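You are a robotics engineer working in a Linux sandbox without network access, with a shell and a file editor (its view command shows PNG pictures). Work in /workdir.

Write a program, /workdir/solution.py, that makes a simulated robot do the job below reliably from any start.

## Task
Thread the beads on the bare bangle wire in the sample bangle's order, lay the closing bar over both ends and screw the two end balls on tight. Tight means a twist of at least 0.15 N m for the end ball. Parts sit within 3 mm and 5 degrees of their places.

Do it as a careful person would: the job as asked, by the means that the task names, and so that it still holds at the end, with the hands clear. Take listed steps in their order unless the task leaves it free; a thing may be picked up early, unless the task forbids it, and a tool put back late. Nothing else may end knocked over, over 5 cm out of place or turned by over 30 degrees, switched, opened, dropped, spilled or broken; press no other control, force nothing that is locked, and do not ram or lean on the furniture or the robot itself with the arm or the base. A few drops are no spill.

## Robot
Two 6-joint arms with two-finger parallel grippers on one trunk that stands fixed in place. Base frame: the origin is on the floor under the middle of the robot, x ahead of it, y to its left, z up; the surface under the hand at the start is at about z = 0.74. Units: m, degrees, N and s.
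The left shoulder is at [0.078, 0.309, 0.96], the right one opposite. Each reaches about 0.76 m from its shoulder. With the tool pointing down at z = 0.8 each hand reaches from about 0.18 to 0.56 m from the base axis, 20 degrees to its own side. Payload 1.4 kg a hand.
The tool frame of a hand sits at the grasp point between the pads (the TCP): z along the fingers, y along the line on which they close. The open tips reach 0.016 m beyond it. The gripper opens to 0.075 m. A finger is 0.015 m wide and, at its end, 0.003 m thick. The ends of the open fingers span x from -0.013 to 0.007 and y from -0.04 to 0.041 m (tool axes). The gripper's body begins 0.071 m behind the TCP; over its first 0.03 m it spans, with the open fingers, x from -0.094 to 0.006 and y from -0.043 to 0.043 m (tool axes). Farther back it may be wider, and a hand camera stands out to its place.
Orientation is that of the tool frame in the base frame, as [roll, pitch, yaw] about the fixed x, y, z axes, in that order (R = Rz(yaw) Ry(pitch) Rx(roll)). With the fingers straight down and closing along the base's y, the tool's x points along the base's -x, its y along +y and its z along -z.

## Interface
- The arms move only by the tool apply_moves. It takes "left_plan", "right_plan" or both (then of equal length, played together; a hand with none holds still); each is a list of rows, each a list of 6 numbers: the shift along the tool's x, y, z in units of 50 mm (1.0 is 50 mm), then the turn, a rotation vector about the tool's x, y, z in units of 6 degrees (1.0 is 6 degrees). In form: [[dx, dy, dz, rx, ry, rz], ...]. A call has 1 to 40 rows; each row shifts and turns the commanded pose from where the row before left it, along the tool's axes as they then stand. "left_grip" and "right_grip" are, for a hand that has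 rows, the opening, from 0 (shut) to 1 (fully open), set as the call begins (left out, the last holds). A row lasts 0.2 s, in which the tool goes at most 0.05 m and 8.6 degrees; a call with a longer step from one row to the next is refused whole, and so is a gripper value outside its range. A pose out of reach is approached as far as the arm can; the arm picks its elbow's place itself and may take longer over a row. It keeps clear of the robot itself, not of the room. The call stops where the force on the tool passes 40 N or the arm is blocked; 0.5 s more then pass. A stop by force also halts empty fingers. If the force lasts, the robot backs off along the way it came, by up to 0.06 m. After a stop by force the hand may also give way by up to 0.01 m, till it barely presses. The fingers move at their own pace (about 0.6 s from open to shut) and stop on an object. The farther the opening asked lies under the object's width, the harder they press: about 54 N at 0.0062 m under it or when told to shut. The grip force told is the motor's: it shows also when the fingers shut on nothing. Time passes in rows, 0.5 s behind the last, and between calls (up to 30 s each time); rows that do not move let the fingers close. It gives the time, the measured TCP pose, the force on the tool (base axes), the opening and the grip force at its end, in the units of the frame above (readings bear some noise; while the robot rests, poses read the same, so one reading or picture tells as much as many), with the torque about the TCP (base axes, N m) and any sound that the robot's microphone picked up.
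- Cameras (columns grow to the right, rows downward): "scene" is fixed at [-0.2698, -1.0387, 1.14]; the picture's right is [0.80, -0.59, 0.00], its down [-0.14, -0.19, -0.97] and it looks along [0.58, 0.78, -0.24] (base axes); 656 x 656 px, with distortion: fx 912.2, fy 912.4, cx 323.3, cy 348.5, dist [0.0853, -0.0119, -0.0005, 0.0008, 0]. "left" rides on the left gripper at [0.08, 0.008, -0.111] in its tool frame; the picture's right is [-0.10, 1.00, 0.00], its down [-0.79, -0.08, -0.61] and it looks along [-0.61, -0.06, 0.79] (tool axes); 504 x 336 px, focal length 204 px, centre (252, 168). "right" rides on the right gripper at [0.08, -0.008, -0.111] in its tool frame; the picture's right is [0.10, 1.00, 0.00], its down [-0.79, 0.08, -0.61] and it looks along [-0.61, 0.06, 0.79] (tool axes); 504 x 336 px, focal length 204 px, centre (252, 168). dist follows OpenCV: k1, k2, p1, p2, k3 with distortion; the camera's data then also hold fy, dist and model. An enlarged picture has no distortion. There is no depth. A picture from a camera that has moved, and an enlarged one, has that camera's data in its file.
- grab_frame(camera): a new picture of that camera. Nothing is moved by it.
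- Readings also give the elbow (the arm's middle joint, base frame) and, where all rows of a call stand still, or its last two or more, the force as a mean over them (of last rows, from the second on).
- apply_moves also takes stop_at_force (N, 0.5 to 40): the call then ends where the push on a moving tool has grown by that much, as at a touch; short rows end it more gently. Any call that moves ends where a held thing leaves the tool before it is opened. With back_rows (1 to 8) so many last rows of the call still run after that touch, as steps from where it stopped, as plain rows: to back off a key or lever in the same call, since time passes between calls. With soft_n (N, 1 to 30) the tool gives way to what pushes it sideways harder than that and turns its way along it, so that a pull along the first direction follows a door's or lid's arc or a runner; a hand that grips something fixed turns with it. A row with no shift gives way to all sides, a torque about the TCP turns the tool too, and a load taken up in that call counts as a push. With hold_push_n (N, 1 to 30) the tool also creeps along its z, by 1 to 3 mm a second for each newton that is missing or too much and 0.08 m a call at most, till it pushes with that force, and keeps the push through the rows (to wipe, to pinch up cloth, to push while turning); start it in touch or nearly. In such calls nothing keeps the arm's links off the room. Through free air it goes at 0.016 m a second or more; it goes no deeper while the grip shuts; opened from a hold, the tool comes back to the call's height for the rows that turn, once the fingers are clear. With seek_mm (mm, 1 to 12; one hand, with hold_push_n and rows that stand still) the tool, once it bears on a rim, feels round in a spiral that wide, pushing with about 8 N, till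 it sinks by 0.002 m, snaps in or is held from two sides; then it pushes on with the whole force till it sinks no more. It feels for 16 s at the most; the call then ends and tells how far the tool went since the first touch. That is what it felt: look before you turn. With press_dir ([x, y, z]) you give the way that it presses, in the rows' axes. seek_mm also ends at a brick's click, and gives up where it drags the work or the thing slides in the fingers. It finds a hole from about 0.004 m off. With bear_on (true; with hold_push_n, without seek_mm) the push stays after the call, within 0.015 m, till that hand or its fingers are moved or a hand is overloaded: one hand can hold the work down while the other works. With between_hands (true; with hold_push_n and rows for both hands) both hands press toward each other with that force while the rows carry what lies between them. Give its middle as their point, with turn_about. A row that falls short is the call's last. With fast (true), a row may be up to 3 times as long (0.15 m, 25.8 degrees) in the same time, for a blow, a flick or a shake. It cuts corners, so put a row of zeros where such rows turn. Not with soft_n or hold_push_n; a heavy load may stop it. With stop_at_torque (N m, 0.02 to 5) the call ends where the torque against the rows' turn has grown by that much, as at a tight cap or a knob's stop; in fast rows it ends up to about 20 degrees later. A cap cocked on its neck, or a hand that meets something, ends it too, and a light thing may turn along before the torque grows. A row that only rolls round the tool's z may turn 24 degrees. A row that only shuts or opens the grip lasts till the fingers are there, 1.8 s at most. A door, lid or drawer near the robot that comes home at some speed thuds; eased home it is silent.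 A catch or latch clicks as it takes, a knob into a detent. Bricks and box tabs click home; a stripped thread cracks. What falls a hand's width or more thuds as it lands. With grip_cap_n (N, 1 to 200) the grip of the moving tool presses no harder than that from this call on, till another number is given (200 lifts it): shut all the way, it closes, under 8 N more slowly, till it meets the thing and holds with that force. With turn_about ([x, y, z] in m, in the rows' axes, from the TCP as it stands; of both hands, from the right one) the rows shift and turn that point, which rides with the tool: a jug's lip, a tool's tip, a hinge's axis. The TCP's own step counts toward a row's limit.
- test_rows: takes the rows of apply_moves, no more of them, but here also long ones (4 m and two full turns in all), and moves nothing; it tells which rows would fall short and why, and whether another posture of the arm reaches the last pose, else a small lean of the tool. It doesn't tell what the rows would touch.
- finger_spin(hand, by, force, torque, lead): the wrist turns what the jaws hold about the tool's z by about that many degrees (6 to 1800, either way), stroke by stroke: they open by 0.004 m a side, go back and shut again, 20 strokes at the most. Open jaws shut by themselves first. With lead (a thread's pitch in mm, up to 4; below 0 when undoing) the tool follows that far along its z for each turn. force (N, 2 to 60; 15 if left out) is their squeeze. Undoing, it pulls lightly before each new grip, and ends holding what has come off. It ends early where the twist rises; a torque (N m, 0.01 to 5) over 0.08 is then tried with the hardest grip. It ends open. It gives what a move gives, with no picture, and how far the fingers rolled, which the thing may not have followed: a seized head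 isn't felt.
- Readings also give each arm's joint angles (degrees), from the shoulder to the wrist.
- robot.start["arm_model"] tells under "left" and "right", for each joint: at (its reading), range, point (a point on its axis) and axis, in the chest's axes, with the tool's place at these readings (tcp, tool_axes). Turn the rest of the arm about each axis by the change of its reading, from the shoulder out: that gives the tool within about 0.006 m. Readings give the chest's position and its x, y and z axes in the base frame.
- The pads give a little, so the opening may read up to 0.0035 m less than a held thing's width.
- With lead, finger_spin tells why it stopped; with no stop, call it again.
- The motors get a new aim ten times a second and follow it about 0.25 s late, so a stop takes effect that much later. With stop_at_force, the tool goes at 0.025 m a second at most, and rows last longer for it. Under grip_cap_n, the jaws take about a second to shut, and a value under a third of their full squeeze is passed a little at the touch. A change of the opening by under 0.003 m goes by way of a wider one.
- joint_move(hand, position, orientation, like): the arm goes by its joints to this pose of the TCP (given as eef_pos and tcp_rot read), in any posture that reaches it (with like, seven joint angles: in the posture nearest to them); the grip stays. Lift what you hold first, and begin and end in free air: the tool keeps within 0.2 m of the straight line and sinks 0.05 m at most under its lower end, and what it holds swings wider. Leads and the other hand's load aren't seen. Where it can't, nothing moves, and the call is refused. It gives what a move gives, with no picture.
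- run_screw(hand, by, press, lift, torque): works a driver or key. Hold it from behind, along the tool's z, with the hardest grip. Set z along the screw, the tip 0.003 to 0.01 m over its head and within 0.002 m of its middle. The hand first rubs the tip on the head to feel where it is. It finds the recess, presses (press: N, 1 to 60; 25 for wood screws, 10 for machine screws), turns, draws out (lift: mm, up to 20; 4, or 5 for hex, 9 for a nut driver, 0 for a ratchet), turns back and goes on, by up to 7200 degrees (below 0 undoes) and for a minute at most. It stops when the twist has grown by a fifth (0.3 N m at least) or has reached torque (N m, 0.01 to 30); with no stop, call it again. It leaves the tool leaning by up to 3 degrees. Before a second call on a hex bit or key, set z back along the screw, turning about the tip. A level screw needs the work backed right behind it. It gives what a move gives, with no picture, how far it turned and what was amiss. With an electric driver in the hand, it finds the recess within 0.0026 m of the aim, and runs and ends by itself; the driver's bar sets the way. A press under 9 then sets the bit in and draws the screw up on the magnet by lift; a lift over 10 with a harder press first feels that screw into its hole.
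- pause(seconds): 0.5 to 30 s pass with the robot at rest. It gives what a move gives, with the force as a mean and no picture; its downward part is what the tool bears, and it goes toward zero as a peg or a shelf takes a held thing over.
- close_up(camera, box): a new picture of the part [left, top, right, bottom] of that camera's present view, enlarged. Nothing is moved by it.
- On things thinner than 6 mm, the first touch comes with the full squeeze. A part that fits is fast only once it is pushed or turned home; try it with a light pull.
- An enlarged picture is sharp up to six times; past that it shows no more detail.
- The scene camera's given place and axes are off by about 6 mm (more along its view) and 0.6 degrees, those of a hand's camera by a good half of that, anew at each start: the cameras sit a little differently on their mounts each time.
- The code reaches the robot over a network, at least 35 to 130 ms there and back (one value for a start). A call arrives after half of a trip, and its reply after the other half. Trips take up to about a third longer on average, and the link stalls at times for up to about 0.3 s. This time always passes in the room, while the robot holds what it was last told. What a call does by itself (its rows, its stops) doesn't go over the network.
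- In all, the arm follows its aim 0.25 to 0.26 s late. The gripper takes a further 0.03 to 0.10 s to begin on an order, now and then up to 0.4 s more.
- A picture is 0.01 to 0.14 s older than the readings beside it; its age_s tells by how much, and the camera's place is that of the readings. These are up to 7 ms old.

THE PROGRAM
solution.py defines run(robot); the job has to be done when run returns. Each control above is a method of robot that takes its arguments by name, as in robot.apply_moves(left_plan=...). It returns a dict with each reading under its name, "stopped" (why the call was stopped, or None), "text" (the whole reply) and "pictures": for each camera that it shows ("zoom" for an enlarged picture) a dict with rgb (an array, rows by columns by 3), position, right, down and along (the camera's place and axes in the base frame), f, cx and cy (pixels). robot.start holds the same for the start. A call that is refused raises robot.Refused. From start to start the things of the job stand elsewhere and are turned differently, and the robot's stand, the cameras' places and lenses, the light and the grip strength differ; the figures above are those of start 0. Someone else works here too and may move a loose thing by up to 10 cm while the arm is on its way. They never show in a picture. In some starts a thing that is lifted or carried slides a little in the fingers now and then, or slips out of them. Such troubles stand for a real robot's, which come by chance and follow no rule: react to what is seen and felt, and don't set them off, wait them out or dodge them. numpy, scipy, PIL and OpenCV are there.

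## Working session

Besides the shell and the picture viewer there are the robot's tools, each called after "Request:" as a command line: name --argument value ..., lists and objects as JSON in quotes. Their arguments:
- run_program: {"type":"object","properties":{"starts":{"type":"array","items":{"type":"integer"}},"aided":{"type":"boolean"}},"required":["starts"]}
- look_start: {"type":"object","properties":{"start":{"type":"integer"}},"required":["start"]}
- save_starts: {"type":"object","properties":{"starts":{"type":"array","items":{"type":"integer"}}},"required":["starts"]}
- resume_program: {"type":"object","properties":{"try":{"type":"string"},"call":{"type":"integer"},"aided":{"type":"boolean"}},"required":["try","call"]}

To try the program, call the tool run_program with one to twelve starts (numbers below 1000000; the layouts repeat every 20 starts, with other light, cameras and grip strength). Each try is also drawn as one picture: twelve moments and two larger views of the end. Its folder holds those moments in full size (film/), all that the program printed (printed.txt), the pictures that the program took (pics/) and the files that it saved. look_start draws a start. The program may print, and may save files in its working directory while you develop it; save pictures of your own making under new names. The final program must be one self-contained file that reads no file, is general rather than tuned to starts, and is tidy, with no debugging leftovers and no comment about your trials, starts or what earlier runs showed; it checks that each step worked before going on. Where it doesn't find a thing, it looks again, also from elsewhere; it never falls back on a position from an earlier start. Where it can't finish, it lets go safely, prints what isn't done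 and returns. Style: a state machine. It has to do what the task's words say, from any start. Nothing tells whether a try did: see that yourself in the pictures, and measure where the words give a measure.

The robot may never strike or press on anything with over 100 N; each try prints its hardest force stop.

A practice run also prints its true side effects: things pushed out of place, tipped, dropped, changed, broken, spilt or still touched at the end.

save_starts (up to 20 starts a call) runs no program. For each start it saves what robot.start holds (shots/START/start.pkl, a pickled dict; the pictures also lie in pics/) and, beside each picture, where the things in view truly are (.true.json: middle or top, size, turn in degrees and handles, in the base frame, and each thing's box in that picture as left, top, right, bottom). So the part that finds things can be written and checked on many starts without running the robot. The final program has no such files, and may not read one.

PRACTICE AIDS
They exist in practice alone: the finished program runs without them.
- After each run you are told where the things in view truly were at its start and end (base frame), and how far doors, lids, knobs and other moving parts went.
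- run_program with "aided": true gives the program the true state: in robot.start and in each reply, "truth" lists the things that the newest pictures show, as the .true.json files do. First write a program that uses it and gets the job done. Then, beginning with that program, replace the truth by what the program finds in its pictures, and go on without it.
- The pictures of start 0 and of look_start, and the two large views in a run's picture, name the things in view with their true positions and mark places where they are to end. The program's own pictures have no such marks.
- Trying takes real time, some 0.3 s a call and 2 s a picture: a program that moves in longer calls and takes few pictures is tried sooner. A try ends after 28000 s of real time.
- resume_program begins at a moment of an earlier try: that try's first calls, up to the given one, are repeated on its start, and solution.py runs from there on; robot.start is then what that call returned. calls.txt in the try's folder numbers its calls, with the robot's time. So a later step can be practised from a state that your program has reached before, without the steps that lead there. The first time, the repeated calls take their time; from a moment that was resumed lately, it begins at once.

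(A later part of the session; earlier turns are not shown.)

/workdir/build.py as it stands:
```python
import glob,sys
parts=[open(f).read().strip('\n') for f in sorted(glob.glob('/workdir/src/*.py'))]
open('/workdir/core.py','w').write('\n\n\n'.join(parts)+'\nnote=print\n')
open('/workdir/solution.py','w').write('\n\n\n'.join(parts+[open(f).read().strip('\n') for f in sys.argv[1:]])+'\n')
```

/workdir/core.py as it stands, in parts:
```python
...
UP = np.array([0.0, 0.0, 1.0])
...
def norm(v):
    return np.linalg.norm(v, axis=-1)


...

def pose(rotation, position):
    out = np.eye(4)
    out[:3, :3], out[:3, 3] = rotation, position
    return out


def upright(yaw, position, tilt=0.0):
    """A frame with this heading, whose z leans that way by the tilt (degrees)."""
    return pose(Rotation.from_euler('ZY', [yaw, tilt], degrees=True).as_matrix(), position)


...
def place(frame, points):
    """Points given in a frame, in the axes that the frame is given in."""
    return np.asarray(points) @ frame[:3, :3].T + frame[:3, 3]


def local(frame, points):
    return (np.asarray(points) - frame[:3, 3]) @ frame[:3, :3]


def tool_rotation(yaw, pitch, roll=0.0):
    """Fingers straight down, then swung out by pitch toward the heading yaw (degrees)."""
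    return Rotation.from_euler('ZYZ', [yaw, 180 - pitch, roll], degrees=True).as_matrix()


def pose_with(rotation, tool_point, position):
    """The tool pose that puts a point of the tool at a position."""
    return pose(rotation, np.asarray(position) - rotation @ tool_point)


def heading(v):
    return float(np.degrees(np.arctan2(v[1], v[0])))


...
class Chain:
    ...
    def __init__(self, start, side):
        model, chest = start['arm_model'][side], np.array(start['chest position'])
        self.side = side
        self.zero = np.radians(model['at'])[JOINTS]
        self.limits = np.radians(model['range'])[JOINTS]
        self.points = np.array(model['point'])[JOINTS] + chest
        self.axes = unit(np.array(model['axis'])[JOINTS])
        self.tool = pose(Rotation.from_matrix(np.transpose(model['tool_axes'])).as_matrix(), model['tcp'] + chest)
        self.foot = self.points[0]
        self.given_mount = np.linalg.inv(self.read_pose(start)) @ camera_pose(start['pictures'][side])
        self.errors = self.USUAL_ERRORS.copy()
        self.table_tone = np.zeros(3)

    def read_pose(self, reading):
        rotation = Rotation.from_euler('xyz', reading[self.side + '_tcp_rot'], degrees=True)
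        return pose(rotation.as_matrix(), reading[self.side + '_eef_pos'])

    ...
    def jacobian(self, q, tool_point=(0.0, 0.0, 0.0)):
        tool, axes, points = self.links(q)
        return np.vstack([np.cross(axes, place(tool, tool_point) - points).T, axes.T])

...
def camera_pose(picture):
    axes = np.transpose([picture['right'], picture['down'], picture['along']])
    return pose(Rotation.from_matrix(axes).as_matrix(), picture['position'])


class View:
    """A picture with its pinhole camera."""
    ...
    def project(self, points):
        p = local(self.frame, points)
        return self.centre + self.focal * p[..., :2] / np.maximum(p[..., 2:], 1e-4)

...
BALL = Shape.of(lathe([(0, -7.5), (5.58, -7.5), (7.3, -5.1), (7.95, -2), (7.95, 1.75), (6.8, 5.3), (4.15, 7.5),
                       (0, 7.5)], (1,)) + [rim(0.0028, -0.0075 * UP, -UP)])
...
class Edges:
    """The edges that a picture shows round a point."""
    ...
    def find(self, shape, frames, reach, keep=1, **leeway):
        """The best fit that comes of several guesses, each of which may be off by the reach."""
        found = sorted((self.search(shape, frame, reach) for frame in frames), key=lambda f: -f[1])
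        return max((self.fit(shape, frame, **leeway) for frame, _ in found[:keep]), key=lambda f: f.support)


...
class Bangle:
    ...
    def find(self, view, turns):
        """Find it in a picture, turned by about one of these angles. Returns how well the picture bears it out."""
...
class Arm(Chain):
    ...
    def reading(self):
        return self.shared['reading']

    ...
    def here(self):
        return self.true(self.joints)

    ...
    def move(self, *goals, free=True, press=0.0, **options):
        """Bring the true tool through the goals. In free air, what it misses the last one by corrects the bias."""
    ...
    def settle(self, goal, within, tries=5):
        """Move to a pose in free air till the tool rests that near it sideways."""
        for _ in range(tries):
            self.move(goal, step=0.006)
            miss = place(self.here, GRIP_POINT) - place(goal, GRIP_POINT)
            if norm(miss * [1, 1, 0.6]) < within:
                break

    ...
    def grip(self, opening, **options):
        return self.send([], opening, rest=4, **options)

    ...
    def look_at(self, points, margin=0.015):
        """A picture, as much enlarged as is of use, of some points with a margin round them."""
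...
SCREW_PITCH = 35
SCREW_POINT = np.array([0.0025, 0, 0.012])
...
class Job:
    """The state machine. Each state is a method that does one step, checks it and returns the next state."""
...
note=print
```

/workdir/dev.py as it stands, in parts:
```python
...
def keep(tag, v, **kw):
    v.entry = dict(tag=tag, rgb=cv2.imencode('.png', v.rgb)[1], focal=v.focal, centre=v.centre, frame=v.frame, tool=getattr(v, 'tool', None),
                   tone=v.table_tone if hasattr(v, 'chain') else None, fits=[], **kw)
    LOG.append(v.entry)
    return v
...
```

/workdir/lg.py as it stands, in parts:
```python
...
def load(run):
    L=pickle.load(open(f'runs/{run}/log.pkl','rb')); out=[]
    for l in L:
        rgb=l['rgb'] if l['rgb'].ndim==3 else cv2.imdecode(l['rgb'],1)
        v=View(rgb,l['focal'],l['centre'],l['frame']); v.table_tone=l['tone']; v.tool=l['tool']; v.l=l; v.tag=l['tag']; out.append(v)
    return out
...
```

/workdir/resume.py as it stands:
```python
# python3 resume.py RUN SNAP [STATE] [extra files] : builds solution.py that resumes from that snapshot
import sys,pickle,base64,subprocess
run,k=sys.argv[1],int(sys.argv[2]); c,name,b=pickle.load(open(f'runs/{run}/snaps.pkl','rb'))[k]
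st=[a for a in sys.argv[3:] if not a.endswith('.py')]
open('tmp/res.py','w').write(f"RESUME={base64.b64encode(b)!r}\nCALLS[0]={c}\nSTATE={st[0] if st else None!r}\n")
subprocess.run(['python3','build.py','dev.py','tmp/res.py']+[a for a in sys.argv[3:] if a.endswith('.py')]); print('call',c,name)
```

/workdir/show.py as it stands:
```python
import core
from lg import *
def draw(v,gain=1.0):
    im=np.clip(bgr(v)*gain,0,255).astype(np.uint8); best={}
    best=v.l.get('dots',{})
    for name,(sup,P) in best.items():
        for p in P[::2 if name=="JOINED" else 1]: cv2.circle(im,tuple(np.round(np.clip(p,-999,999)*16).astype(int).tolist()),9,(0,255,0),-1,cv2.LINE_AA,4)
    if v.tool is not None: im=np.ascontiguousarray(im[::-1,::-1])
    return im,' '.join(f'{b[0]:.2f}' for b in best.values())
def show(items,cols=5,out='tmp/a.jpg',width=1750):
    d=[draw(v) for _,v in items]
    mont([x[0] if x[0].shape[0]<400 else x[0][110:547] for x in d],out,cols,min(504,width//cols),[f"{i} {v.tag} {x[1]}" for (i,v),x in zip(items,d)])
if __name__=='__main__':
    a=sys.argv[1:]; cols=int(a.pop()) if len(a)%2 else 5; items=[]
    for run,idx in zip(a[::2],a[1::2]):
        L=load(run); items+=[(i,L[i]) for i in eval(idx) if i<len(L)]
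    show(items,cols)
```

View /workdir/tmp/a.jpg

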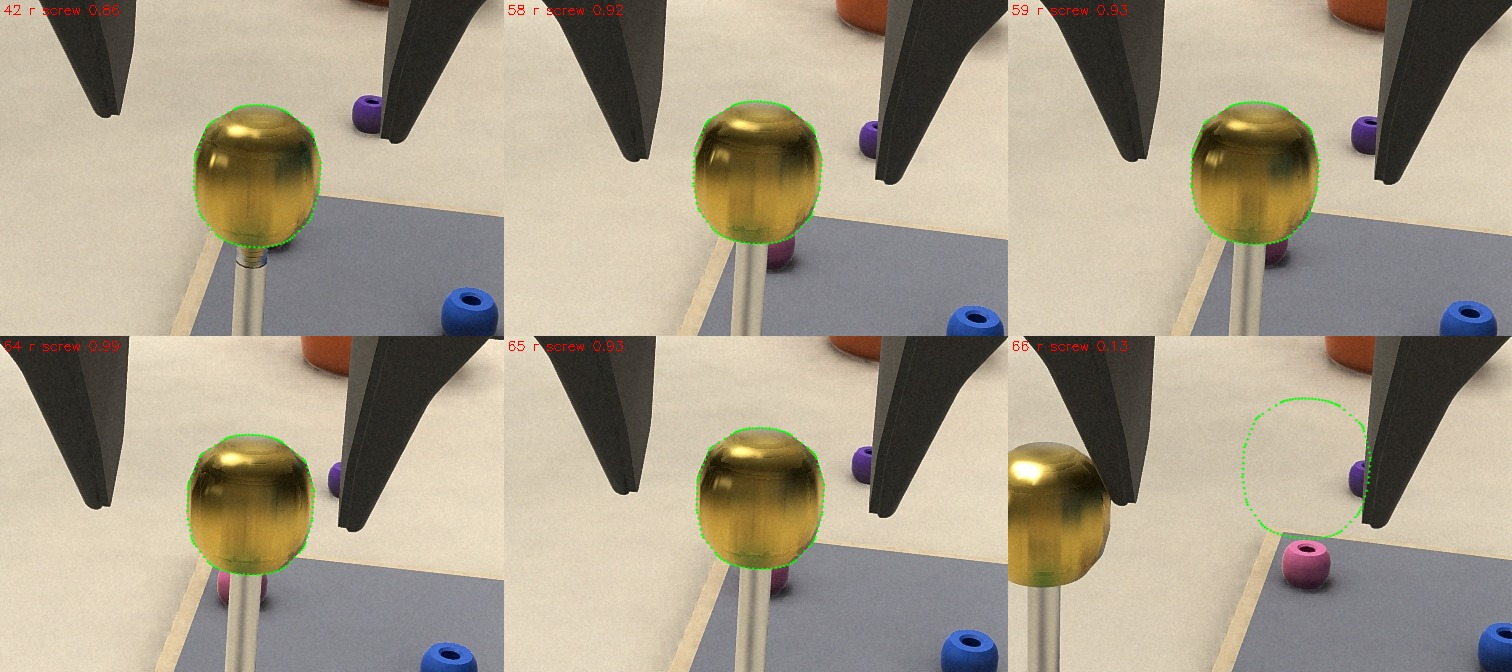

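```bash
cd /workdir && cat > exp_t.py <<'EOF'
def exp(self):
    arm = self.arm = self.arms[1]
    arm.aim = arm.read_pose(arm.reading); arm.bias[:] = 0; arm.doubt = 6
    ball = np.array([.4935, -.0135, .869])
    def true_ball():
        r = self.robot.close_up(camera='scene', box=BOX)
        z = r['pictures']['zoom']; keep('S', View(z['rgb'], z['f'], [z['cx'], z['cy']], camera_pose(z)))
        t = r['truth']; t = t['things'] if isinstance(t, dict) and 'things' in t else t
        if isinstance(t, dict): t = sum([v['things'] if isinstance(v, dict) else v for v in t.values()], [])
        return [(b['centre'], b['yaw']) for b in t if b['name'] == 'end ball' and b['centre'][2] > .8]
    st = SCENE; v = View(None, st['f'], [st['cx'], st['cy']], camera_pose(st)); X = np.array([.498, -.05, .82])
    u = v.project(X); h = .085 * v.focal / norm(X - v.eye); BOX = [float(a) for a in np.r_[u - h, u + h]]
    note('start', true_ball())
    yaw0 = 60
    for limit, cap, span, step in ((0.03, 25, 90, 6), (0.03, 25, 30, 6), (0.03, 200, 25, 1), (0.06, 200, 25, 1), (0.1, 200, 25, 1), (0.15, 200, 25, 1), (0.2, 200, 25, 1), (0.15, 200, 25, 4), (0.25, 200, 25, 4)):
        R = tool_rotation(yaw0, SCREW_PITCH)
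        y = heading(-arm.here[:3, 0])
        arm.move(*[pose_with(tool_rotation(a, SCREW_PITCH), SCREW_POINT, ball + 0.004 * UP) for a in np.linspace(y, yaw0, 2 + int(abs(y - yaw0) / 7))], rest=1, opening=0.032)
        fit = Edges(arm.look_at(ball), ball, 0.022, 0.00012).find(BALL, [upright(0, ball)], 0.008, depth=0.004, tilt=2)
        if fit.support < 0.35: break
        ball = fit.position
        arm.settle(pose_with(R, SCREW_POINT, ball), 0.001)
        point = local(arm.here, ball)
        arm.grip(0.0, grip_cap_n=cap)
        def tq():
            r = arm.reading; F, M = np.array(r[arm.side + '_force']), np.array(r[arm.side + '_moment'])
            return F, M, (M + np.cross(arm.here[:3, 3] - ball, F))[2], r[arm.side + '_gripper_force'], arm.width
        note('grip', ball * 1e3, *tq())
        stopped = arm.move(*[pose_with(tool_rotation(yaw0 - a, SCREW_PITCH), point, ball) for a in np.arange(step, span + .1, step)], swing=8, free=False, stop_at_torque=limit)
        note('TURN', limit, cap, step, 'turned', round(yaw0 - heading(-arm.here[:3, 0]), 1), (place(arm.here, point) - ball) * 1e3, *tq(), stopped)
        note('   held', true_ball())
        arm.grip(0.032)
        note('   open', true_ball())
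Job.exp = exp
EOF
python3 - <<'EOF'
import pickle
st=pickle.load(open('/workdir/shots/0/start.pkl','rb'))['pictures']['scene']
open('/workdir/tmp/sc.py','w').write('SCENE='+repr({k:(list(map(float,v)) if hasattr(v,'__len__') else v) for k,v in st.items() if k in('position','right','down','along','f','cx','cy')})+'\n')
EOF
python3 resume.py 019_start0 13 exp tmp/sc.py exp_t.py
```

```text
call 90 screw
```

Request:
resume_program --try "019_start0" --call 221 --aided true

```text
start 0: the program ran to its end; ended at 462 s after 77 calls; force stops 0; side effects: none; picture: runs/020_start0/film.png
truly, at the start (base frame, m): teal bead middle [0.436, -0.423, 0.746], turned 170.0 degrees; white bead middle [0.319, -0.256, 0.746], turned -151.0 degrees; pink bead middle [0.463, 0.197, 0.753], turned -137.0 degrees; yellow bead middle [0.604, -0.072, 0.746], turned -130.0 degrees; white bead middle [0.708, -0.31, 0.746], turned 76.0 degrees; purple bead middle [0.375, 0.134, 0.746], turned 119.0 degrees; teal bead middle [0.554, -0.345, 0.753], turned 118.0 degrees; white bead middle [0.403, -0.029, 0.746], turned 104.0 degrees; pink bead middle [0.337, 0.032, 0.746], turned -112.0 degrees; yellow bead middle [0.42, 0.022, 0.746], turned 65.0 degrees; white bead middle [0.619, -0.274, 0.746], turned -125.0 degrees; purple bead middle [0.485, 0.316, 0.746], turned 163.0 degrees; closing bar middle [0.607, 0.388, 0.758], turned -56.0 degrees; end ball middle [0.397, -0.084, 0.747], turned -155.0 degrees; end ball middle [0.35, -0.089, 0.747], turned -29.0 degrees; orange bead middle [0.454, -0.277, 0.753], turned -90.0 degrees
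truly, at the end (base frame, m): teal bead middle [0.436, -0.423, 0.746], turned 170.0 degrees; white bead middle [0.319, -0.256, 0.746], turned -151.0 degrees; pink bead middle [0.463, 0.197, 0.753], turned -137.0 degrees; yellow bead middle [0.604, -0.072, 0.746], turned -130.0 degrees; white bead middle [0.708, -0.31, 0.746], turned 76.0 degrees; purple bead middle [0.375, 0.134, 0.746], turned 119.0 degrees; teal bead middle [0.554, -0.345, 0.753], turned 118.0 degrees; white bead middle [0.403, -0.029, 0.746], turned 104.0 degrees; pink bead middle [0.337, 0.032, 0.746], turned -112.0 degrees; yellow bead middle [0.42, 0.022, 0.746], turned 65.0 degrees; white bead middle [0.619, -0.274, 0.746], turned -125.0 degrees; purple bead middle [0.485, 0.316, 0.746], turned 163.0 degrees; closing bar middle [0.607, 0.388, 0.758], turned -56.0 degrees; end ball middle [0.496, -0.012, 0.87], turned -167.0 degrees; end ball middle [0.35, -0.089, 0.747], turned -29.0 degrees; bare bangle wire middle [0.496, -0.048, 0.821], turned -90.0 degrees
```

```bash
cd /workdir; cut -c1-300 runs/020_start0/trace.txt
```

```text
[-1] >> exp call 90 snap 0 t=393 real=255 13
[0] start [([0.495, -0.012, 0.87], -152.0)]
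[1] grip [490.22 -11.35 870.17] [-0.90 -0.60  0.00] [ 0.05  0.04  0.00] -0.002 21.1 0.015
[1] !! exp stopped in row 2 (right hand): the torque grew by the amount asked; the commanded pose is now the measured one
[1] TURN 0.03 25 6 turned 2.1 [ 1.38 -0.12 -0.28] [-4.80 -2.00 -0.10] [ 0.07 -0.04 -0.09] -0.106 20.9 0.015 stopped in row 2 (right hand): the torque grew by the amount asked; the commanded pose is now the measured one
[2]    held [([0.495, -0.012, 0.87], -152.0)]
[3]    open [([0.495, -0.012, 0.87], -152.0)]
[4] grip [491.37 -13.66 869.67] [-2.90 -1.30 -0.40] [ 0.06 -0.08 -0.01] -0.019 26.4 0.015
[4] !! exp stopped in row 2 (right hand): the torque grew by the amount asked; the commanded pose is now the measured one
[4] TURN 0.03 25 6 turned 1.8 [-2.29  0.37 -2.80] [-4.90 -2.00  0.60] [ 0.05 -0.02 -0.09] -0.101 26.1 0.015 stopped in row 2 (right hand): the torque grew by the amount asked; the commanded pose is now the measured one
[5]    held [([0.495, -0.012, 0.87], -152.0)]
[6]    open [([0.495, -0.012, 0.87], -152.0)]
[7] grip [491.46 -13.66 869.79] [-0.60  0.40 -0.60] [ 0.01 -0.09 -0.03] -0.034 54.4 0.015
[7] !! exp stopped in row 3 (right hand): the torque grew by the amount asked; the commanded pose is now the measured one
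[7] TURN 0.03 200 1 turned 0.6 [-1.08  1.00 -0.81] [-2.30 -1.20  0.70] [ 0.09  0.03  0.10] 0.098 54.3 0.015 stopped in row 3 (right hand): the torque grew by the amount asked; the commanded pose is now the measured one
[8]    held [([0.495, -0.012, 0.87], -152.0)]
[9]    open [([0.495, -0.012, 0.87], -152.0)]
[10] grip [491.44 -13.68 869.93] [-2.10 -0.30  0.90] [-0.02 -0.01 -0.01] -0.017 53.8 0.015
[10] !! exp stopped in row 3 (right hand): the torque grew by the amount asked; the commanded pose is now the measured one
[10] TURN 0.06 200 1 turned -0.2 [-1.31  0.82 -0.58] [-0.60 -0.40 -0.20] [-0.01 -0.10  0.07] 0.07 53.7 0.015 stopped in row 3 (right hand): the torque grew by the amount asked; the commanded pose is now the measured one
[11]    held [([0.495, -0.012, 0.87], -152.0)]
[12]    open [([0.495, -0.012, 0.87], -152.0)]
[13] grip [491.13 -12.59 870.37] [-2.40 -0.90  0.20] [-0.02 -0.03 -0.01] -0.018 53.8 0.015
[13] !! exp stopped in row 3 (right hand): the torque grew by the amount asked; the commanded pose is now the measured one
[13] TURN 0.1 200 1 turned 0.2 [-0.95  1.02 -0.12] [-1.20 -0.70  0.30] [-0.02 -0.06  0.06] 0.058 54.2 0.015 stopped in row 3 (right hand): the torque grew by the amount asked; the commanded pose is now the measured one
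[14]    held [([0.495, -0.012, 0.87], -153.0)]
[15]    open [([0.495, -0.012, 0.87], -153.0)]
[16] grip [491.56 -13.48 869.82] [-3.70 -2.00  0.30] [ 0.02 -0.02 -0.08] -0.091 54.3 0.015
[16] !! exp stopped in row 3 (right hand): the torque grew by the amount asked; the commanded pose is now the measured one
[16] TURN 0.15 200 1 turned 0.6 [-1.14  1.68  0.03] [-0.10  0.20 -0.50] [ 0.02  0.08  0.04] 0.039 54.0 0.015 stopped in row 3 (right hand): the torque grew by the amount asked; the commanded pose is now the measured one
[17]    held [([0.495, -0.012, 0.87], -153.0)]
[18]    open [([0.495, -0.012, 0.87], -153.0)]
[19] grip [491.50 -13.39 869.99] [ 1.40  0.70  1.20] [-0.05  0.00 -0.04] -0.037 53.9 0.015
[19] !! exp stopped in row 10 (right hand): the torque grew by the amount asked; the commanded pose is now the measured one
[19] TURN 0.2 200 1 turned 6.2 [-1.19  2.05  0.20] [-0.10 -1.30 -1.30] [-0.04  0.00  0.04] 0.045 54.6 0.015 stopped in row 10 (right hand): the torque grew by the amount asked; the commanded pose is now the measured one
[20]    held [([0.495, -0.012, 0.87], -157.0)]
[21]    open [([0.495, -0.012, 0.87], -157.0)]
[22] grip [491.52 -13.23 869.83] [ 0.00 -0.60  0.60] [-0.02  0.06  0.05] 0.052 54.2 0.015
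[22] !! exp stopped in row 3 (right hand): the torque grew by the amount asked; the commanded pose is now the measured one
[22] TURN 0.15 200 4 turned 3.6 [-0.49  1.03  0.31] [-3.30 -1.20 -1.20] [-0.05 -0.05 -0.17] -0.173 54.0 0.015 stopped in row 3 (right hand): the torque grew by the amount asked; the commanded pose is now the measured one
[23]    held [([0.495, -0.012, 0.87], -156.0)]
[24]    open [([0.495, -0.012, 0.87], -157.0)]
[25] grip [491.34 -13.36 869.73] [ 1.80  1.10 -0.10] [-0.02 -0.04  0.01] 0.016 54.2 0.015
[25] !! exp stopped in row 6 (right hand): the torque grew by the amount asked; the commanded pose is now the measured one
[25] TURN 0.25 200 4 turned 15.8 [-1.38  2.40 -0.43] [-1.90 -1.60 -0.20] [ 0.03  0.01 -0.13] -0.126 53.9 0.015 stopped in row 6 (right hand): the torque grew by the amount asked; the commanded pose is now the measured one
[26]    held [([0.496, -0.012, 0.87], -167.0)]
[27]    open [([0.496, -0.012, 0.87], -167.0)]
```

```bash
cd /workdir && cat > exp_t.py <<'EOF'
def exp(self):
    arm = self.arm = self.arms[1]
    arm.aim = arm.read_pose(arm.reading); arm.bias[:] = 0; arm.doubt = 6
    ball = np.array([.4935, -.0135, .869])
    def tr():
        t = arm.reading['truth']; t = t['things'] if isinstance(t, dict) and 'things' in t else t
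        if isinstance(t, dict): t = sum([v['things'] if isinstance(v, dict) else v for v in t.values()], [])
        return [(b['centre'], b['yaw']) for b in t if b['name'] == 'end ball' and b['centre'][2] > .8 or 'wire' in b['name'] or 'vice' in b['name']]
    def tq():
        r = arm.reading; F, M = np.array(r[arm.side + '_force']), np.array(r[arm.side + '_moment'])
        return F, M, (M + np.cross(arm.here[:3, 3] - ball, F))[2], arm.jacobian(arm.joints).T @ np.r_[F, M], r[arm.side + '_gripper_force'], arm.width
    def swing_to(yaw):
        y = heading(-arm.here[:3, 0])
        arm.move(*[pose_with(tool_rotation(a, SCREW_PITCH), SCREW_POINT, ball + 0.003 * UP) for a in np.linspace(y, yaw, 2 + int(abs(y - yaw) / 7))], rest=1, opening=0.036)
    yaws = np.array([90, 60, 30, 0, -30]); seen = []
    swing_to(97)
    for yaw in yaws:
        swing_to(yaw)
        fit = Edges(arm.look_at(ball), ball, 0.022, 0.00012).find(BALL, [upright(0, ball)], 0.008, depth=0.004, tilt=2)
        ball = fit.position; seen.append(ball)
        note('see', yaw, fit.support, ball * 1e3, *tq())
    poly = np.polyfit(yaws, seen, 2)
    at = lambda yaw: np.polyval(poly, yaw)
    for k in range(2):
        ball = at(60); swing_to(90); ball = at(90)
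        arm.settle(pose_with(tool_rotation(90, SCREW_PITCH), SCREW_POINT, ball), 0.001)
        point = local(arm.here, ball)
        arm.grip(0.0, grip_cap_n=200)
        first = tr()
        note('grip', *tq(), first)
        for yaw in range(82, -31, -8):
            ball = at(yaw)
            arm.move(pose_with(tool_rotation(yaw, SCREW_PITCH), point, ball), swing=4.1, free=False)
            now = tr()
            note('TURN', yaw, round(heading(-arm.here[:3, 0]), 1), (place(arm.here, point) - ball) * 1e3, *tq(), now)
            if len(now) > 1 and abs(now[1][1] + 90) > 12: break
        arm.grip(0.036)
        note('open', tr())
        if len(now) > 1 and abs(now[1][1] + 90) > 12: break
Job.exp = exp
EOF
python3 resume.py 019_start0 13 exp tmp/sc.py exp_t.py
```

```text
call 90 screw
```

Request:
resume_program --try "019_start0" --call 221 --aided true

```text
start 0: the program ran to its end; ended at 418 s after 20 calls; force stops 0; side effects: none; picture: runs/021_start0/film.png
truly, at the start (base frame, m): teal bead middle [0.436, -0.423, 0.746], turned 170.0 degrees; white bead middle [0.319, -0.256, 0.746], turned -151.0 degrees; pink bead middle [0.463, 0.197, 0.753], turned -137.0 degrees; yellow bead middle [0.604, -0.072, 0.746], turned -130.0 degrees; white bead middle [0.708, -0.31, 0.746], turned 76.0 degrees; purple bead middle [0.375, 0.134, 0.746], turned 119.0 degrees; teal bead middle [0.554, -0.345, 0.753], turned 118.0 degrees; white bead middle [0.403, -0.029, 0.746], turned 104.0 degrees; pink bead middle [0.337, 0.032, 0.746], turned -112.0 degrees; yellow bead middle [0.42, 0.022, 0.746], turned 65.0 degrees; white bead middle [0.619, -0.274, 0.746], turned -125.0 degrees; purple bead middle [0.485, 0.316, 0.746], turned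 163.0 degrees; closing bar middle [0.607, 0.388, 0.758], turned -56.0 degrees; end ball middle [0.397, -0.084, 0.747], turned -155.0 degrees; end ball middle [0.35, -0.089, 0.747], turned -29.0 degrees; orange bead middle [0.454, -0.277, 0.753], turned -90.0 degrees
truly, at the end (base frame, m): teal bead middle [0.436, -0.423, 0.746], turned 170.0 degrees; white bead middle [0.319, -0.256, 0.746], turned -151.0 degrees; pink bead middle [0.463, 0.197, 0.753], turned -137.0 degrees; yellow bead middle [0.604, -0.072, 0.746], turned -130.0 degrees; white bead middle [0.708, -0.31, 0.746], turned 76.0 degrees; purple bead middle [0.375, 0.134, 0.746], turned 119.0 degrees; teal bead middle [0.554, -0.345, 0.753], turned 118.0 degrees; white bead middle [0.403, -0.029, 0.746], turned 104.0 degrees; pink bead middle [0.337, 0.032, 0.746], turned -112.0 degrees; yellow bead middle [0.42, 0.022, 0.746], turned 65.0 degrees; white bead middle [0.619, -0.274, 0.746], turned -125.0 degrees; purple bead middle [0.485, 0.316, 0.746], turned 163.0 degrees; closing bar middle [0.607, 0.388, 0.758], turned -56.0 degrees; end ball middle [0.501, -0.02, 0.87], turned 176.0 degrees; end ball middle [0.35, -0.089, 0.747], turned -29.0 degrees; bare bangle wire middle [0.49, -0.055, 0.821], turned -107.0 degrees
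```

```bash
cd /workdir; cut -c1-300 runs/021_start0/trace.txt
```

```text
[-1] >> exp call 90 snap 0 t=393 real=2 13
[0] see 90 0.93 [492.15 -11.60 870.11] [ 3.60  1.30  0.70] [-0.10  0.01 -0.01] 0.02 [-0.47 -0.56 -1.14 -0.86  0.20 -0.15] 0.1 0.036
[1] see 60 0.96 [490.07 -11.76 870.45] [ 3.30  0.30  0.90] [-0.03  0.03  0.03] 0.042 [-0.80 -0.61 -1.12 -0.71  0.26 -0.14] 0.1 0.036
[2] see 30 1.0 [489.54 -11.01 870.39] [ 1.60 -0.90  0.40] [ 0.00  0.01  0.00] 0.008 [-0.85 -0.24 -0.37 -0.21  0.27 -0.06] 0.1 0.036
[3] see 0 0.91 [489.15  -9.42 869.98] [-2.60 -3.00 -0.90] [ 0.02  0.02  0.02] 0.028 [-0.49  0.71  1.40  0.95  0.13 -0.14] 0.1 0.036
[4] see -30 0.99 [489.73  -7.70 869.86] [-3.00 -3.60 -0.90] [ 0.08  0.01 -0.01] 0.011 [-0.64  0.73  1.36  1.07  0.07 -0.16] 0.1 0.036
[4] grip [ 1.00  1.70  0.50] [-0.08  0.15 -0.01] -0.005 [ 0.44 -0.20 -0.43 -0.25 -0.16  0.05] 54.0 0.015 [([0.494, -0.012, 0.87], -152.0), ([0.496, -0.048, 0.821], -88.0)]
[4] TURN 82 83.4 [ 0.88  2.06  0.39] [ 13.00   4.90   0.30] [-0.10  0.23  0.35] 0.386 [-1.31 -0.90 -3.58 -2.88  0.42 -0.69] 54.4 0.015 [([0.496, -0.013, 0.87], -158.0), ([0.496, -0.049, 0.821], -89.0)]
[4] TURN 74 75.9 [ 1.45  1.93  0.07] [ 5.70  2.30  0.30] [-0.02  0.12  0.34] 0.356 [-0.32 -0.48 -1.69 -1.27  0.04 -0.42] 54.2 0.015 [([0.496, -0.013, 0.87], -163.0), ([0.496, -0.049, 0.821], -89.0)]
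[4] TURN 66 68.3 [ 1.81  1.87 -0.53] [-8.00 -5.20 -2.10] [ 0.17 -0.12  0.38] 0.362 [ 0.47  1.55  3.24  2.12 -0.32 -0.09] 53.8 0.015 [([0.496, -0.013, 0.87], -168.0), ([0.496, -0.049, 0.821], -90.0)]
[4] TURN 58 59.6 [ 5.40 -1.42  0.04] [ 1.90 -0.10 -1.40] [ 0.09  0.08  0.27] 0.28 [-0.32  0.61  0.06 -0.17 -0.02 -0.21] 53.7 0.015 [([0.5, -0.016, 0.87], -176.0), ([0.494, -0.052, 0.821], -99.0)]
[4] TURN 50 50.9 [ 6.78 -4.57  0.75] [ 7.80  2.60 -1.10] [ 0.04  0.10  0.16] 0.231 [-0.95  0.05 -1.87 -1.54  0.24 -0.24] 54.0 0.015 [([0.501, -0.02, 0.87], 176.0), ([0.49, -0.055, 0.821], -107.0)]
[4] open [([0.501, -0.02, 0.87], 176.0), ([0.49, -0.055, 0.821], -107.0)]
```

```bash
cd /workdir && grep -n "check \|wire\|##" runs/018_start0/trace.txt | grep -v ">>" | cut -c1-150; grep -n "" runs/018_start0/trace.txt | tail -32 | cut -c1-200; sed -n 8,62p runs/018_start0/trace.txt | cut -c1-160
```

```text
3:[28] wire 0.89 [-1.11 -0.72  0.48] [ 0.02  0.01  0.13]
18:[35] wire 0.911 [-1.15 -3.82 -0.69] [ 0.38  0.66  0.42]
20:[36] wire 0.926 [-0.39  1.06  0.36] [ 0.29  0.15  0.50]
27:[38] wire 0.832 [ 0.29  2.10  1.15] [ 0.29 -0.32  0.01]
28:[38] check teal bead 0.634 0.224 [-2.29  1.28 -3.04] teal
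41:[44] wire 0.929 [ 1.24  2.99  0.12] [ 0.21  0.47  0.33]
43:[45] wire 0.952 [-0.72  0.73 -0.13] [ 0.02  0.30 -0.07]
50:[47] wire 0.849 [-0.03 -1.81  1.49] [ 0.46 -0.42  0.43]
51:[47] check teal bead 0.728 0.22 [-2.21 -1.71 -3.12] teal
64:[53] wire 0.895 [-0.80 -3.25 -0.79] [ 0.25  0.23  0.69]
66:[54] wire 0.913 [ 2.28 -2.44  1.20] [ 0.43  0.12  0.30]
73:[54] ## put_on: the white bead does not go on the wire
89:[60] wire 0.923 [-1.18  2.12 -1.50] [ 0.36  0.51  0.48]
91:[61] wire 0.957 [-0.54  0.55  0.43] [ 0.27  0.33  0.55]
98:[61] ## put_on: the white bead does not go on the wire
114:[67] wire 0.857 [ 3.29  4.65  0.28] [-0.22  0.45  0.38]
116:[68] wire 0.944 [ 0.52  0.67  0.26] [-0.60  0.94  0.40]
121:[70] wire 0.849 [-2.67  0.49  0.09] [-0.80  0.23 -0.56]
122:[70] check white bead 0.791 0.214 [-1.48  0.13 -2.17] white
126:[73] ## inspect: the white bead is not where it was
140:[79] wire 0.929 [-1.89 -2.81 -0.26] [ 0.15  0.37  0.33]
142:[80] wire 0.954 [ 0.58 -1.30  0.87] [ 0.25  0.69  0.17]
149:[82] wire 0.878 [-1.29  0.06  0.83] [ 0.23  0.06  0.05]
150:[82] check white bead 0.799 0.217 [-1.17  0.15 -1.78] white
163:[88] wire 0.911 [ 0.76  3.35  0.12] [-0.49  0.64  0.66]
165:[89] wire 0.926 [ 0.50  0.82  0.92] [-0.77  0.63  0.06]
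172:[91] wire 0.86 [-1.68 -0.06  0.05] [-0.99  1.06 -0.86]
173:[91] check pink bead 0.842 0.212 [-0.56 -0.20 -0.95] pink
186:[97] wire 0.936 [-2.21  0.52  0.17] [-0.56  1.13  0.28]
188:[98] wire 0.959 [ 1.43  2.27 -0.86] [-0.58  1.02  0.42]
193:[100] wire 0.844 [-1.91 -3.44  0.69] [-0.82  0.31  0.02]
194:[100] check pink bead 0.8 0.217 [-0.52  0.64 -1.11] pink
207:[106] wire 0.643 [ 6.63 -7.34 -4.67] [ 0.13  0.04  2.11]
209:[107] wire 0.612 [ 0.58  0.14 -0.08] [ 0.49  0.30  0.89]
214:[109] wire 0.86 [-7.29  0.17  4.86] [ 0.36  0.26  0.29]
215:[109] check yellow bead 0.127 0.211 [-0.50  1.29 -0.35] None
216:[110] wire 0.923 [-6.95  4.42  4.18] [-0.66  0.03  0.34]
217:[110] check yellow bead 0.151 0.205 [-1.49  3.02 -1.79] None
218:[110] ## check: the yellow bead is not on the bangle
232:[116] wire 0.836 [-6.13 -0.93  2.66] [ 0.06 -0.35  0.11]
234:[117] wire 0.944 [-0.39  1.14  1.75] [ 0.36 -0.12  0.46]
239:[119] wire 0.88 [-0.14 -0.12  0.02] [ 0.60 -0.04  0.98]
240:[119] check yellow bead 0.745 0.218 [-0.38 -0.25 -0.78] yellow
242:[119] ## choose: no yellow bead is in sight
246:[148] wire 0.879 [ 1.03  2.01  0.67] [ 0.03  0.01  0.05]
259:[154] wire 0.936 [ 0.40  6.28  0.63] [-0.51  1.27  0.66]
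261:[155] wire 0.969 [-1.98 -2.12 -0.65] [-0.64  1.40  0.25]
268:[157] wire 0.842 [-0.38 -1.04 -0.10] [-0.80  0.29 -0.19]
269:[157] check yellow bead 0.848 0.217 [-0.40  0.18 -0.80] yellow
282:[163] wire 0.918 [ 0.48 -7.96 -1.61] [ 0.27  0.38  0.03]
284:[164] wire 0.949 [ 0.46 -0.23  1.16] [ 0.36  0.28  0.21]
289:[166] wire 0.832 [-1.42  3.88  0.49] [ 0.38 -0.56  0.37]
290:[166] check white bead 0.788 0.217 [-0.45  0.12 -0.80] white
303:[172] wire 0.952 [-1.07  5.54 -0.81] [ 0.10  0.47  0.18]
305:[173] wire 0.957 [-0.34 -0.21 -0.11] [ 0.21  0.05  0.30]
312:[173] ## put_on: the white bead does not go on the wire
328:[179] wire 0.946 [-0.08  3.22  0.74] [-0.60  1.20  0.38]
330:[180] wire 0.959 [-0.60 -0.13 -0.13] [-0.61  1.02  0.33]
335:[182] wire 0.87 [ 1.24  0.11 -0.56] [-0.88  0.68 -0.22]
336:[182] check white bead 0.793 0.216 [-0.32  0.11 -0.69] white
349:[188] wire 0.931 [ 2.27 -1.03 -0.81] [-0.44  0.75  0.67]
351:[189] wire 0.949 [-0.83 -0.70 -0.88] [-0.44  0.74  0.46]
356:[191] wire 0.842 [-0.43  1.04  1.95] [-0.63 -0.05  0.37]
357:[191] check purple bead 0.744 0.209 [-0.39  0.07 -0.90] purple
370:[197] wire 0.911 [-0.30  1.92  1.18] [-0.69  1.12  0.06]
372:[198] wire 0.941 [-0.65  0.02 -0.27] [-0.60  1.38  0.21]
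377:[200] wire 0.832 [ 0.43 -1.01  0.06] [-0.71  0.45 -0.03]
378:[200] check purple bead 0.707 0.214 [-0.37 -0.23 -0.76] purple
384:[201] ## drag: the closing bar is out of reach
391:[202] ## drag: the closing bar is out of reach
398:[203] ## drag: the closing bar is out of reach
405:[204] ## drag: the closing bar is out of reach
412:[205] ## drag: the closing bar is out of reach
419:[206] ## drag: the closing bar is out of reach
426:[207] ## drag: the closing bar is out of reach
433:[208] ## drag: the closing bar is out of reach
440:[209] ## drag: the closing bar is out of reach
447:[210] ## drag: the closing bar is out of reach
454:[211] ## drag: the closing bar is out of reach
456:[211] ## Not done
425:[207] >> drag call 756 snap 159 t=982 real=1472 12
426:[207] ## drag: the closing bar is out of reach
427:[207] >> recover call 756 snap 160 t=982 real=1472 12
428:[207] >> choose call 758 snap 161 t=988 real=1478 12
429:[207] >> inspect_bar call 758 snap 162 t=988 real=1478 12
430:[208] bar 0.826 [ 602.02  393.13  756.56] -55.728
431:[208] >> plan call 760 snap 163 t=989 real=1480 12
432:[208] >> drag call 760 snap 164 t=989 real=1480 12
433:[208] ## drag: the closing bar is out of reach
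434:[208] >> recover call 760 snap 165 t=989 real=1480 12
435:[208] >> choose call 762 snap 166 t=994 real=1485 12
436:[208] >> inspect_bar call 762 snap 167 t=994 real=1485 12
437:[209] bar 0.838 [ 601.88  393.56  756.93] -55.637
438:[209] >> plan call 764 snap 168 t=996 real=1487 12
439:[209] >> drag call 764 snap 169 t=996 real=1487 12
440:[209] ## drag: the closing bar is out of reach
441:[209] >> recover call 764 snap 170 t=996 real=1487 12
442:[209] >> choose call 766 snap 171 t=1002 real=1492 12
443:[209] >> inspect_bar call 766 snap 172 t=1002 real=1492 12
444:[210] bar 0.832 [ 602.16  392.89  756.86] -55.734
445:[210] >> plan call 768 snap 173 t=1003 real=1494 12
446:[210] >> drag call 768 snap 174 t=1003 real=1495 12
447:[210] ## drag: the closing bar is out of reach
448:[210] >> recover call 768 snap 175 t=1003 real=1495 12
449:[210] >> choose call 770 snap 176 t=1008 real=1498 12
450:[210] >> inspect_bar call 770 snap 177 t=1008 real=1498 12
451:[211] bar 0.808 [ 602.16  393.35  756.67] -55.697
452:[211] >> plan call 772 snap 178 t=1010 real=1500 12
453:[211] >> drag call 772 snap 179 t=1010 real=1500 12
454:[211] ## drag: the closing bar is out of reach
455:[211] >> give_up call 772 snap 180 t=1010 real=1500 12
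456:[211] ## Not done
[30] inspect teal bead 0.792 [ 551.39 -343.23  756.00] [ 0.00  0.00  1.00]
[30] >> plan call 53 snap 5 t=73 real=91 0
[30] >> pick call 53 snap 6 t=73 real=91 0
[30] pick right [-22.24 140.00   0.00] [  3.10   0.00  12.10] 0.032
[31]   fit 0.842 [-5.13  2.33 -2.22] [ 27.33   1.11  32.67] [-0.03  0.14  0.00]
[32]   fit 0.853 [ 0.35  0.87 -0.11] [  9.23   0.95  22.02] [-0.47 -0.11 -0.00]
[33]   fit 0.84 [-0.75 -0.13  0.57] [ 3.44 -1.23 11.54] [-0.50 -0.14 -0.00]
[33] >> lift call 61 snap 7 t=83 real=97 0
[34] held 0.753 [ 2.57 -0.19 10.92] [-0.72 -0.03 -0.00] 0.015
[34] >> put_on call 64 snap 8 t=85 real=100 0
[35] wire 0.911 [-1.15 -3.82 -0.69] [ 0.38  0.66  0.42]
[35] held 0.778 [ 2.59 -0.21 10.94] [ 0.09  0.29  0.00] 0.015
[36] wire 0.926 [-0.39  1.06  0.36] [ 0.29  0.15  0.50]
[36] held 0.747 [ 2.57 -0.20 10.94] [ 0.03 -0.10  0.00] 0.015
[36]   sunk [ 0.77 -0.22 -1.26]
[36]   sunk [ 2.07  0.11 -0.48]
[36]   sunk [-0.41 -0.15 -6.08]
[36]   deep [ -0.32  -0.91 -12.74]
[37] >> check call 90 snap 9 t=114 real=128 0
[38] wire 0.832 [ 0.29  2.10  1.15] [ 0.29 -0.32  0.01]
[38] check teal bead 0.634 0.224 [-2.29  1.28 -3.04] teal
[38] >> choose call 93 snap 10 t=118 real=131 1
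[38] >> inspect call 93 snap 11 t=118 real=131 1
[39] inspect teal bead 0.832 [ 436.57 -423.32  746.21] [-0.00  0.00  1.00]
[39] >> plan call 95 snap 12 t=123 real=134 1
[39] >> pick call 95 snap 13 t=123 real=135 1
[39] pick right [-22.21 140.00   0.00] [  3.10   0.00  12.10] 0.032
[40]   fit 0.836 [-7.10  2.87  3.27] [25.93 -1.02 28.18] [-0.40  0.22  0.00]
[41]   fit 0.853 [-0.19  0.32  0.24] [  9.98   0.15  20.40] [-0.51  0.32 -0.00]
[42]   fit 0.87 [-0.22  1.13  0.18] [  3.29   1.01  11.67] [-0.55  0.07  0.00]
[42] >> lift call 102 snap 14 t=131 real=140 1
[43] held 0.735 [ 2.30 -0.18 11.14] [-0.46 -0.19 -0.00] 0.015
[43] >> put_on call 105 snap 15 t=134 real=143 1
[44] wire 0.929 [ 1.24  2.99  0.12] [ 0.21  0.47  0.33]
[44] held 0.679 [ 2.32 -0.24 11.16] [-0.27  0.43 -0.00] 0.015
[45] wire 0.952 [-0.72  0.73 -0.13] [ 0.02  0.30 -0.07]
[45] held 0.735 [ 2.31 -0.27 11.17] [ 0.14 -0.09  0.00] 0.015
[45]   sunk [ 1.54 -1.54 -0.27]
[45]   sunk [-0.86 -0.42 -0.40]
[45]   sunk [-0.18 -0.86 -6.76]
[45]   deep [  0.82  -1.59 -11.36]
[46] >> check call 130 snap 16 t=162 real=166 1
[47] wire 0.849 [-0.03 -1.81  1.49] [ 0.46 -0.42  0.43]
[47] check teal bead 0.728 0.22 [-2.21 -1.71 -3.12] teal
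[47] >> choose call 133 snap 17 t=165 real=168 2
[47] >> inspect call 133 snap 18 t=165 real=168 2
[48] inspect white bead 0.864 [399.69 -27.51 749.78] [ 0.00  0.00  1.00]
[48] >> plan call 135 snap 19 t=168 real=171 2
[48] >> pick call 135 snap 20 t=168 real=171 2
[48] pick right [  40.54  140.00    0.00] [  3.10   0.00  12.10] 0.032
[49]   fit 0.806 [-4.86 -4.48 -1.27] [28.22 -1.50 32.62] [ 0.02  0.48  0.00]
[50]   fit 0.866 [ 0.15  0.03  0.01] [ 9.49 -0.33 20.70] [ 0.13  0.36  0.00]
[51]   fit 0.895 [-1.33  0.98  0.04] [  2.56   1.54  11.29] [ 0.36  0.33 -0.00]
[51] >> lift call 142 snap 21 t=178 real=177 2
[52] held 0.741 [ 2.08 -0.21 11.14] [ 0.42 -0.25  0.00] 0.015
```

```bash
cd /workdir && for s in 0 1 6 15; do grep -n " wire \| sample " runs/019_start$s/trace.txt | head -2| cut -c1-200; done; python3 show.py 019_start0 "[28,29]" 019_start1 "[28]" 019_start6 "[28]" 019_start15 "[28,29]" 3
```

```text
3:[28] wire 0.764 [493.44 -46.62 868.60] 0.138
5:[29] sample 0.356 [790.94 -67.17 893.48] -8.992 ['teal', 'teal', 'white', 'white', 'pink', 'pink', 'yellow', 'yellow', 'white', 'white', 'purple', 'purple']
3:[28] wire 0.724 [493.47 -48.88 862.65] 7.245
5:[29] sample 0.339 [ 766.81 -162.68  890.84] -12.075 ['teal', 'teal', 'white', 'white', 'pink', 'pink', 'yellow', 'yellow', 'white', 'white', 'purple', 'purple']
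3:[28] wire 0.744 [540.37 -49.51 864.01] -7.612
5:[29] sample 0.357 [ 728.42 -177.17  891.95] -34.227 ['teal', 'teal', 'white', 'white', 'pink', 'pink', 'yellow', 'yellow', 'white', 'white', 'purple', 'purple']
3:[28] wire 0.722 [ 492.22 -101.41  863.93] 7.31
5:[29] sample 0.354 [ 781.23 -149.15  889.44] -37.728 ['teal', 'teal', 'white', 'white', 'pink', 'pink', 'yellow', 'yellow', 'white', 'white', 'purple', 'purple']
```

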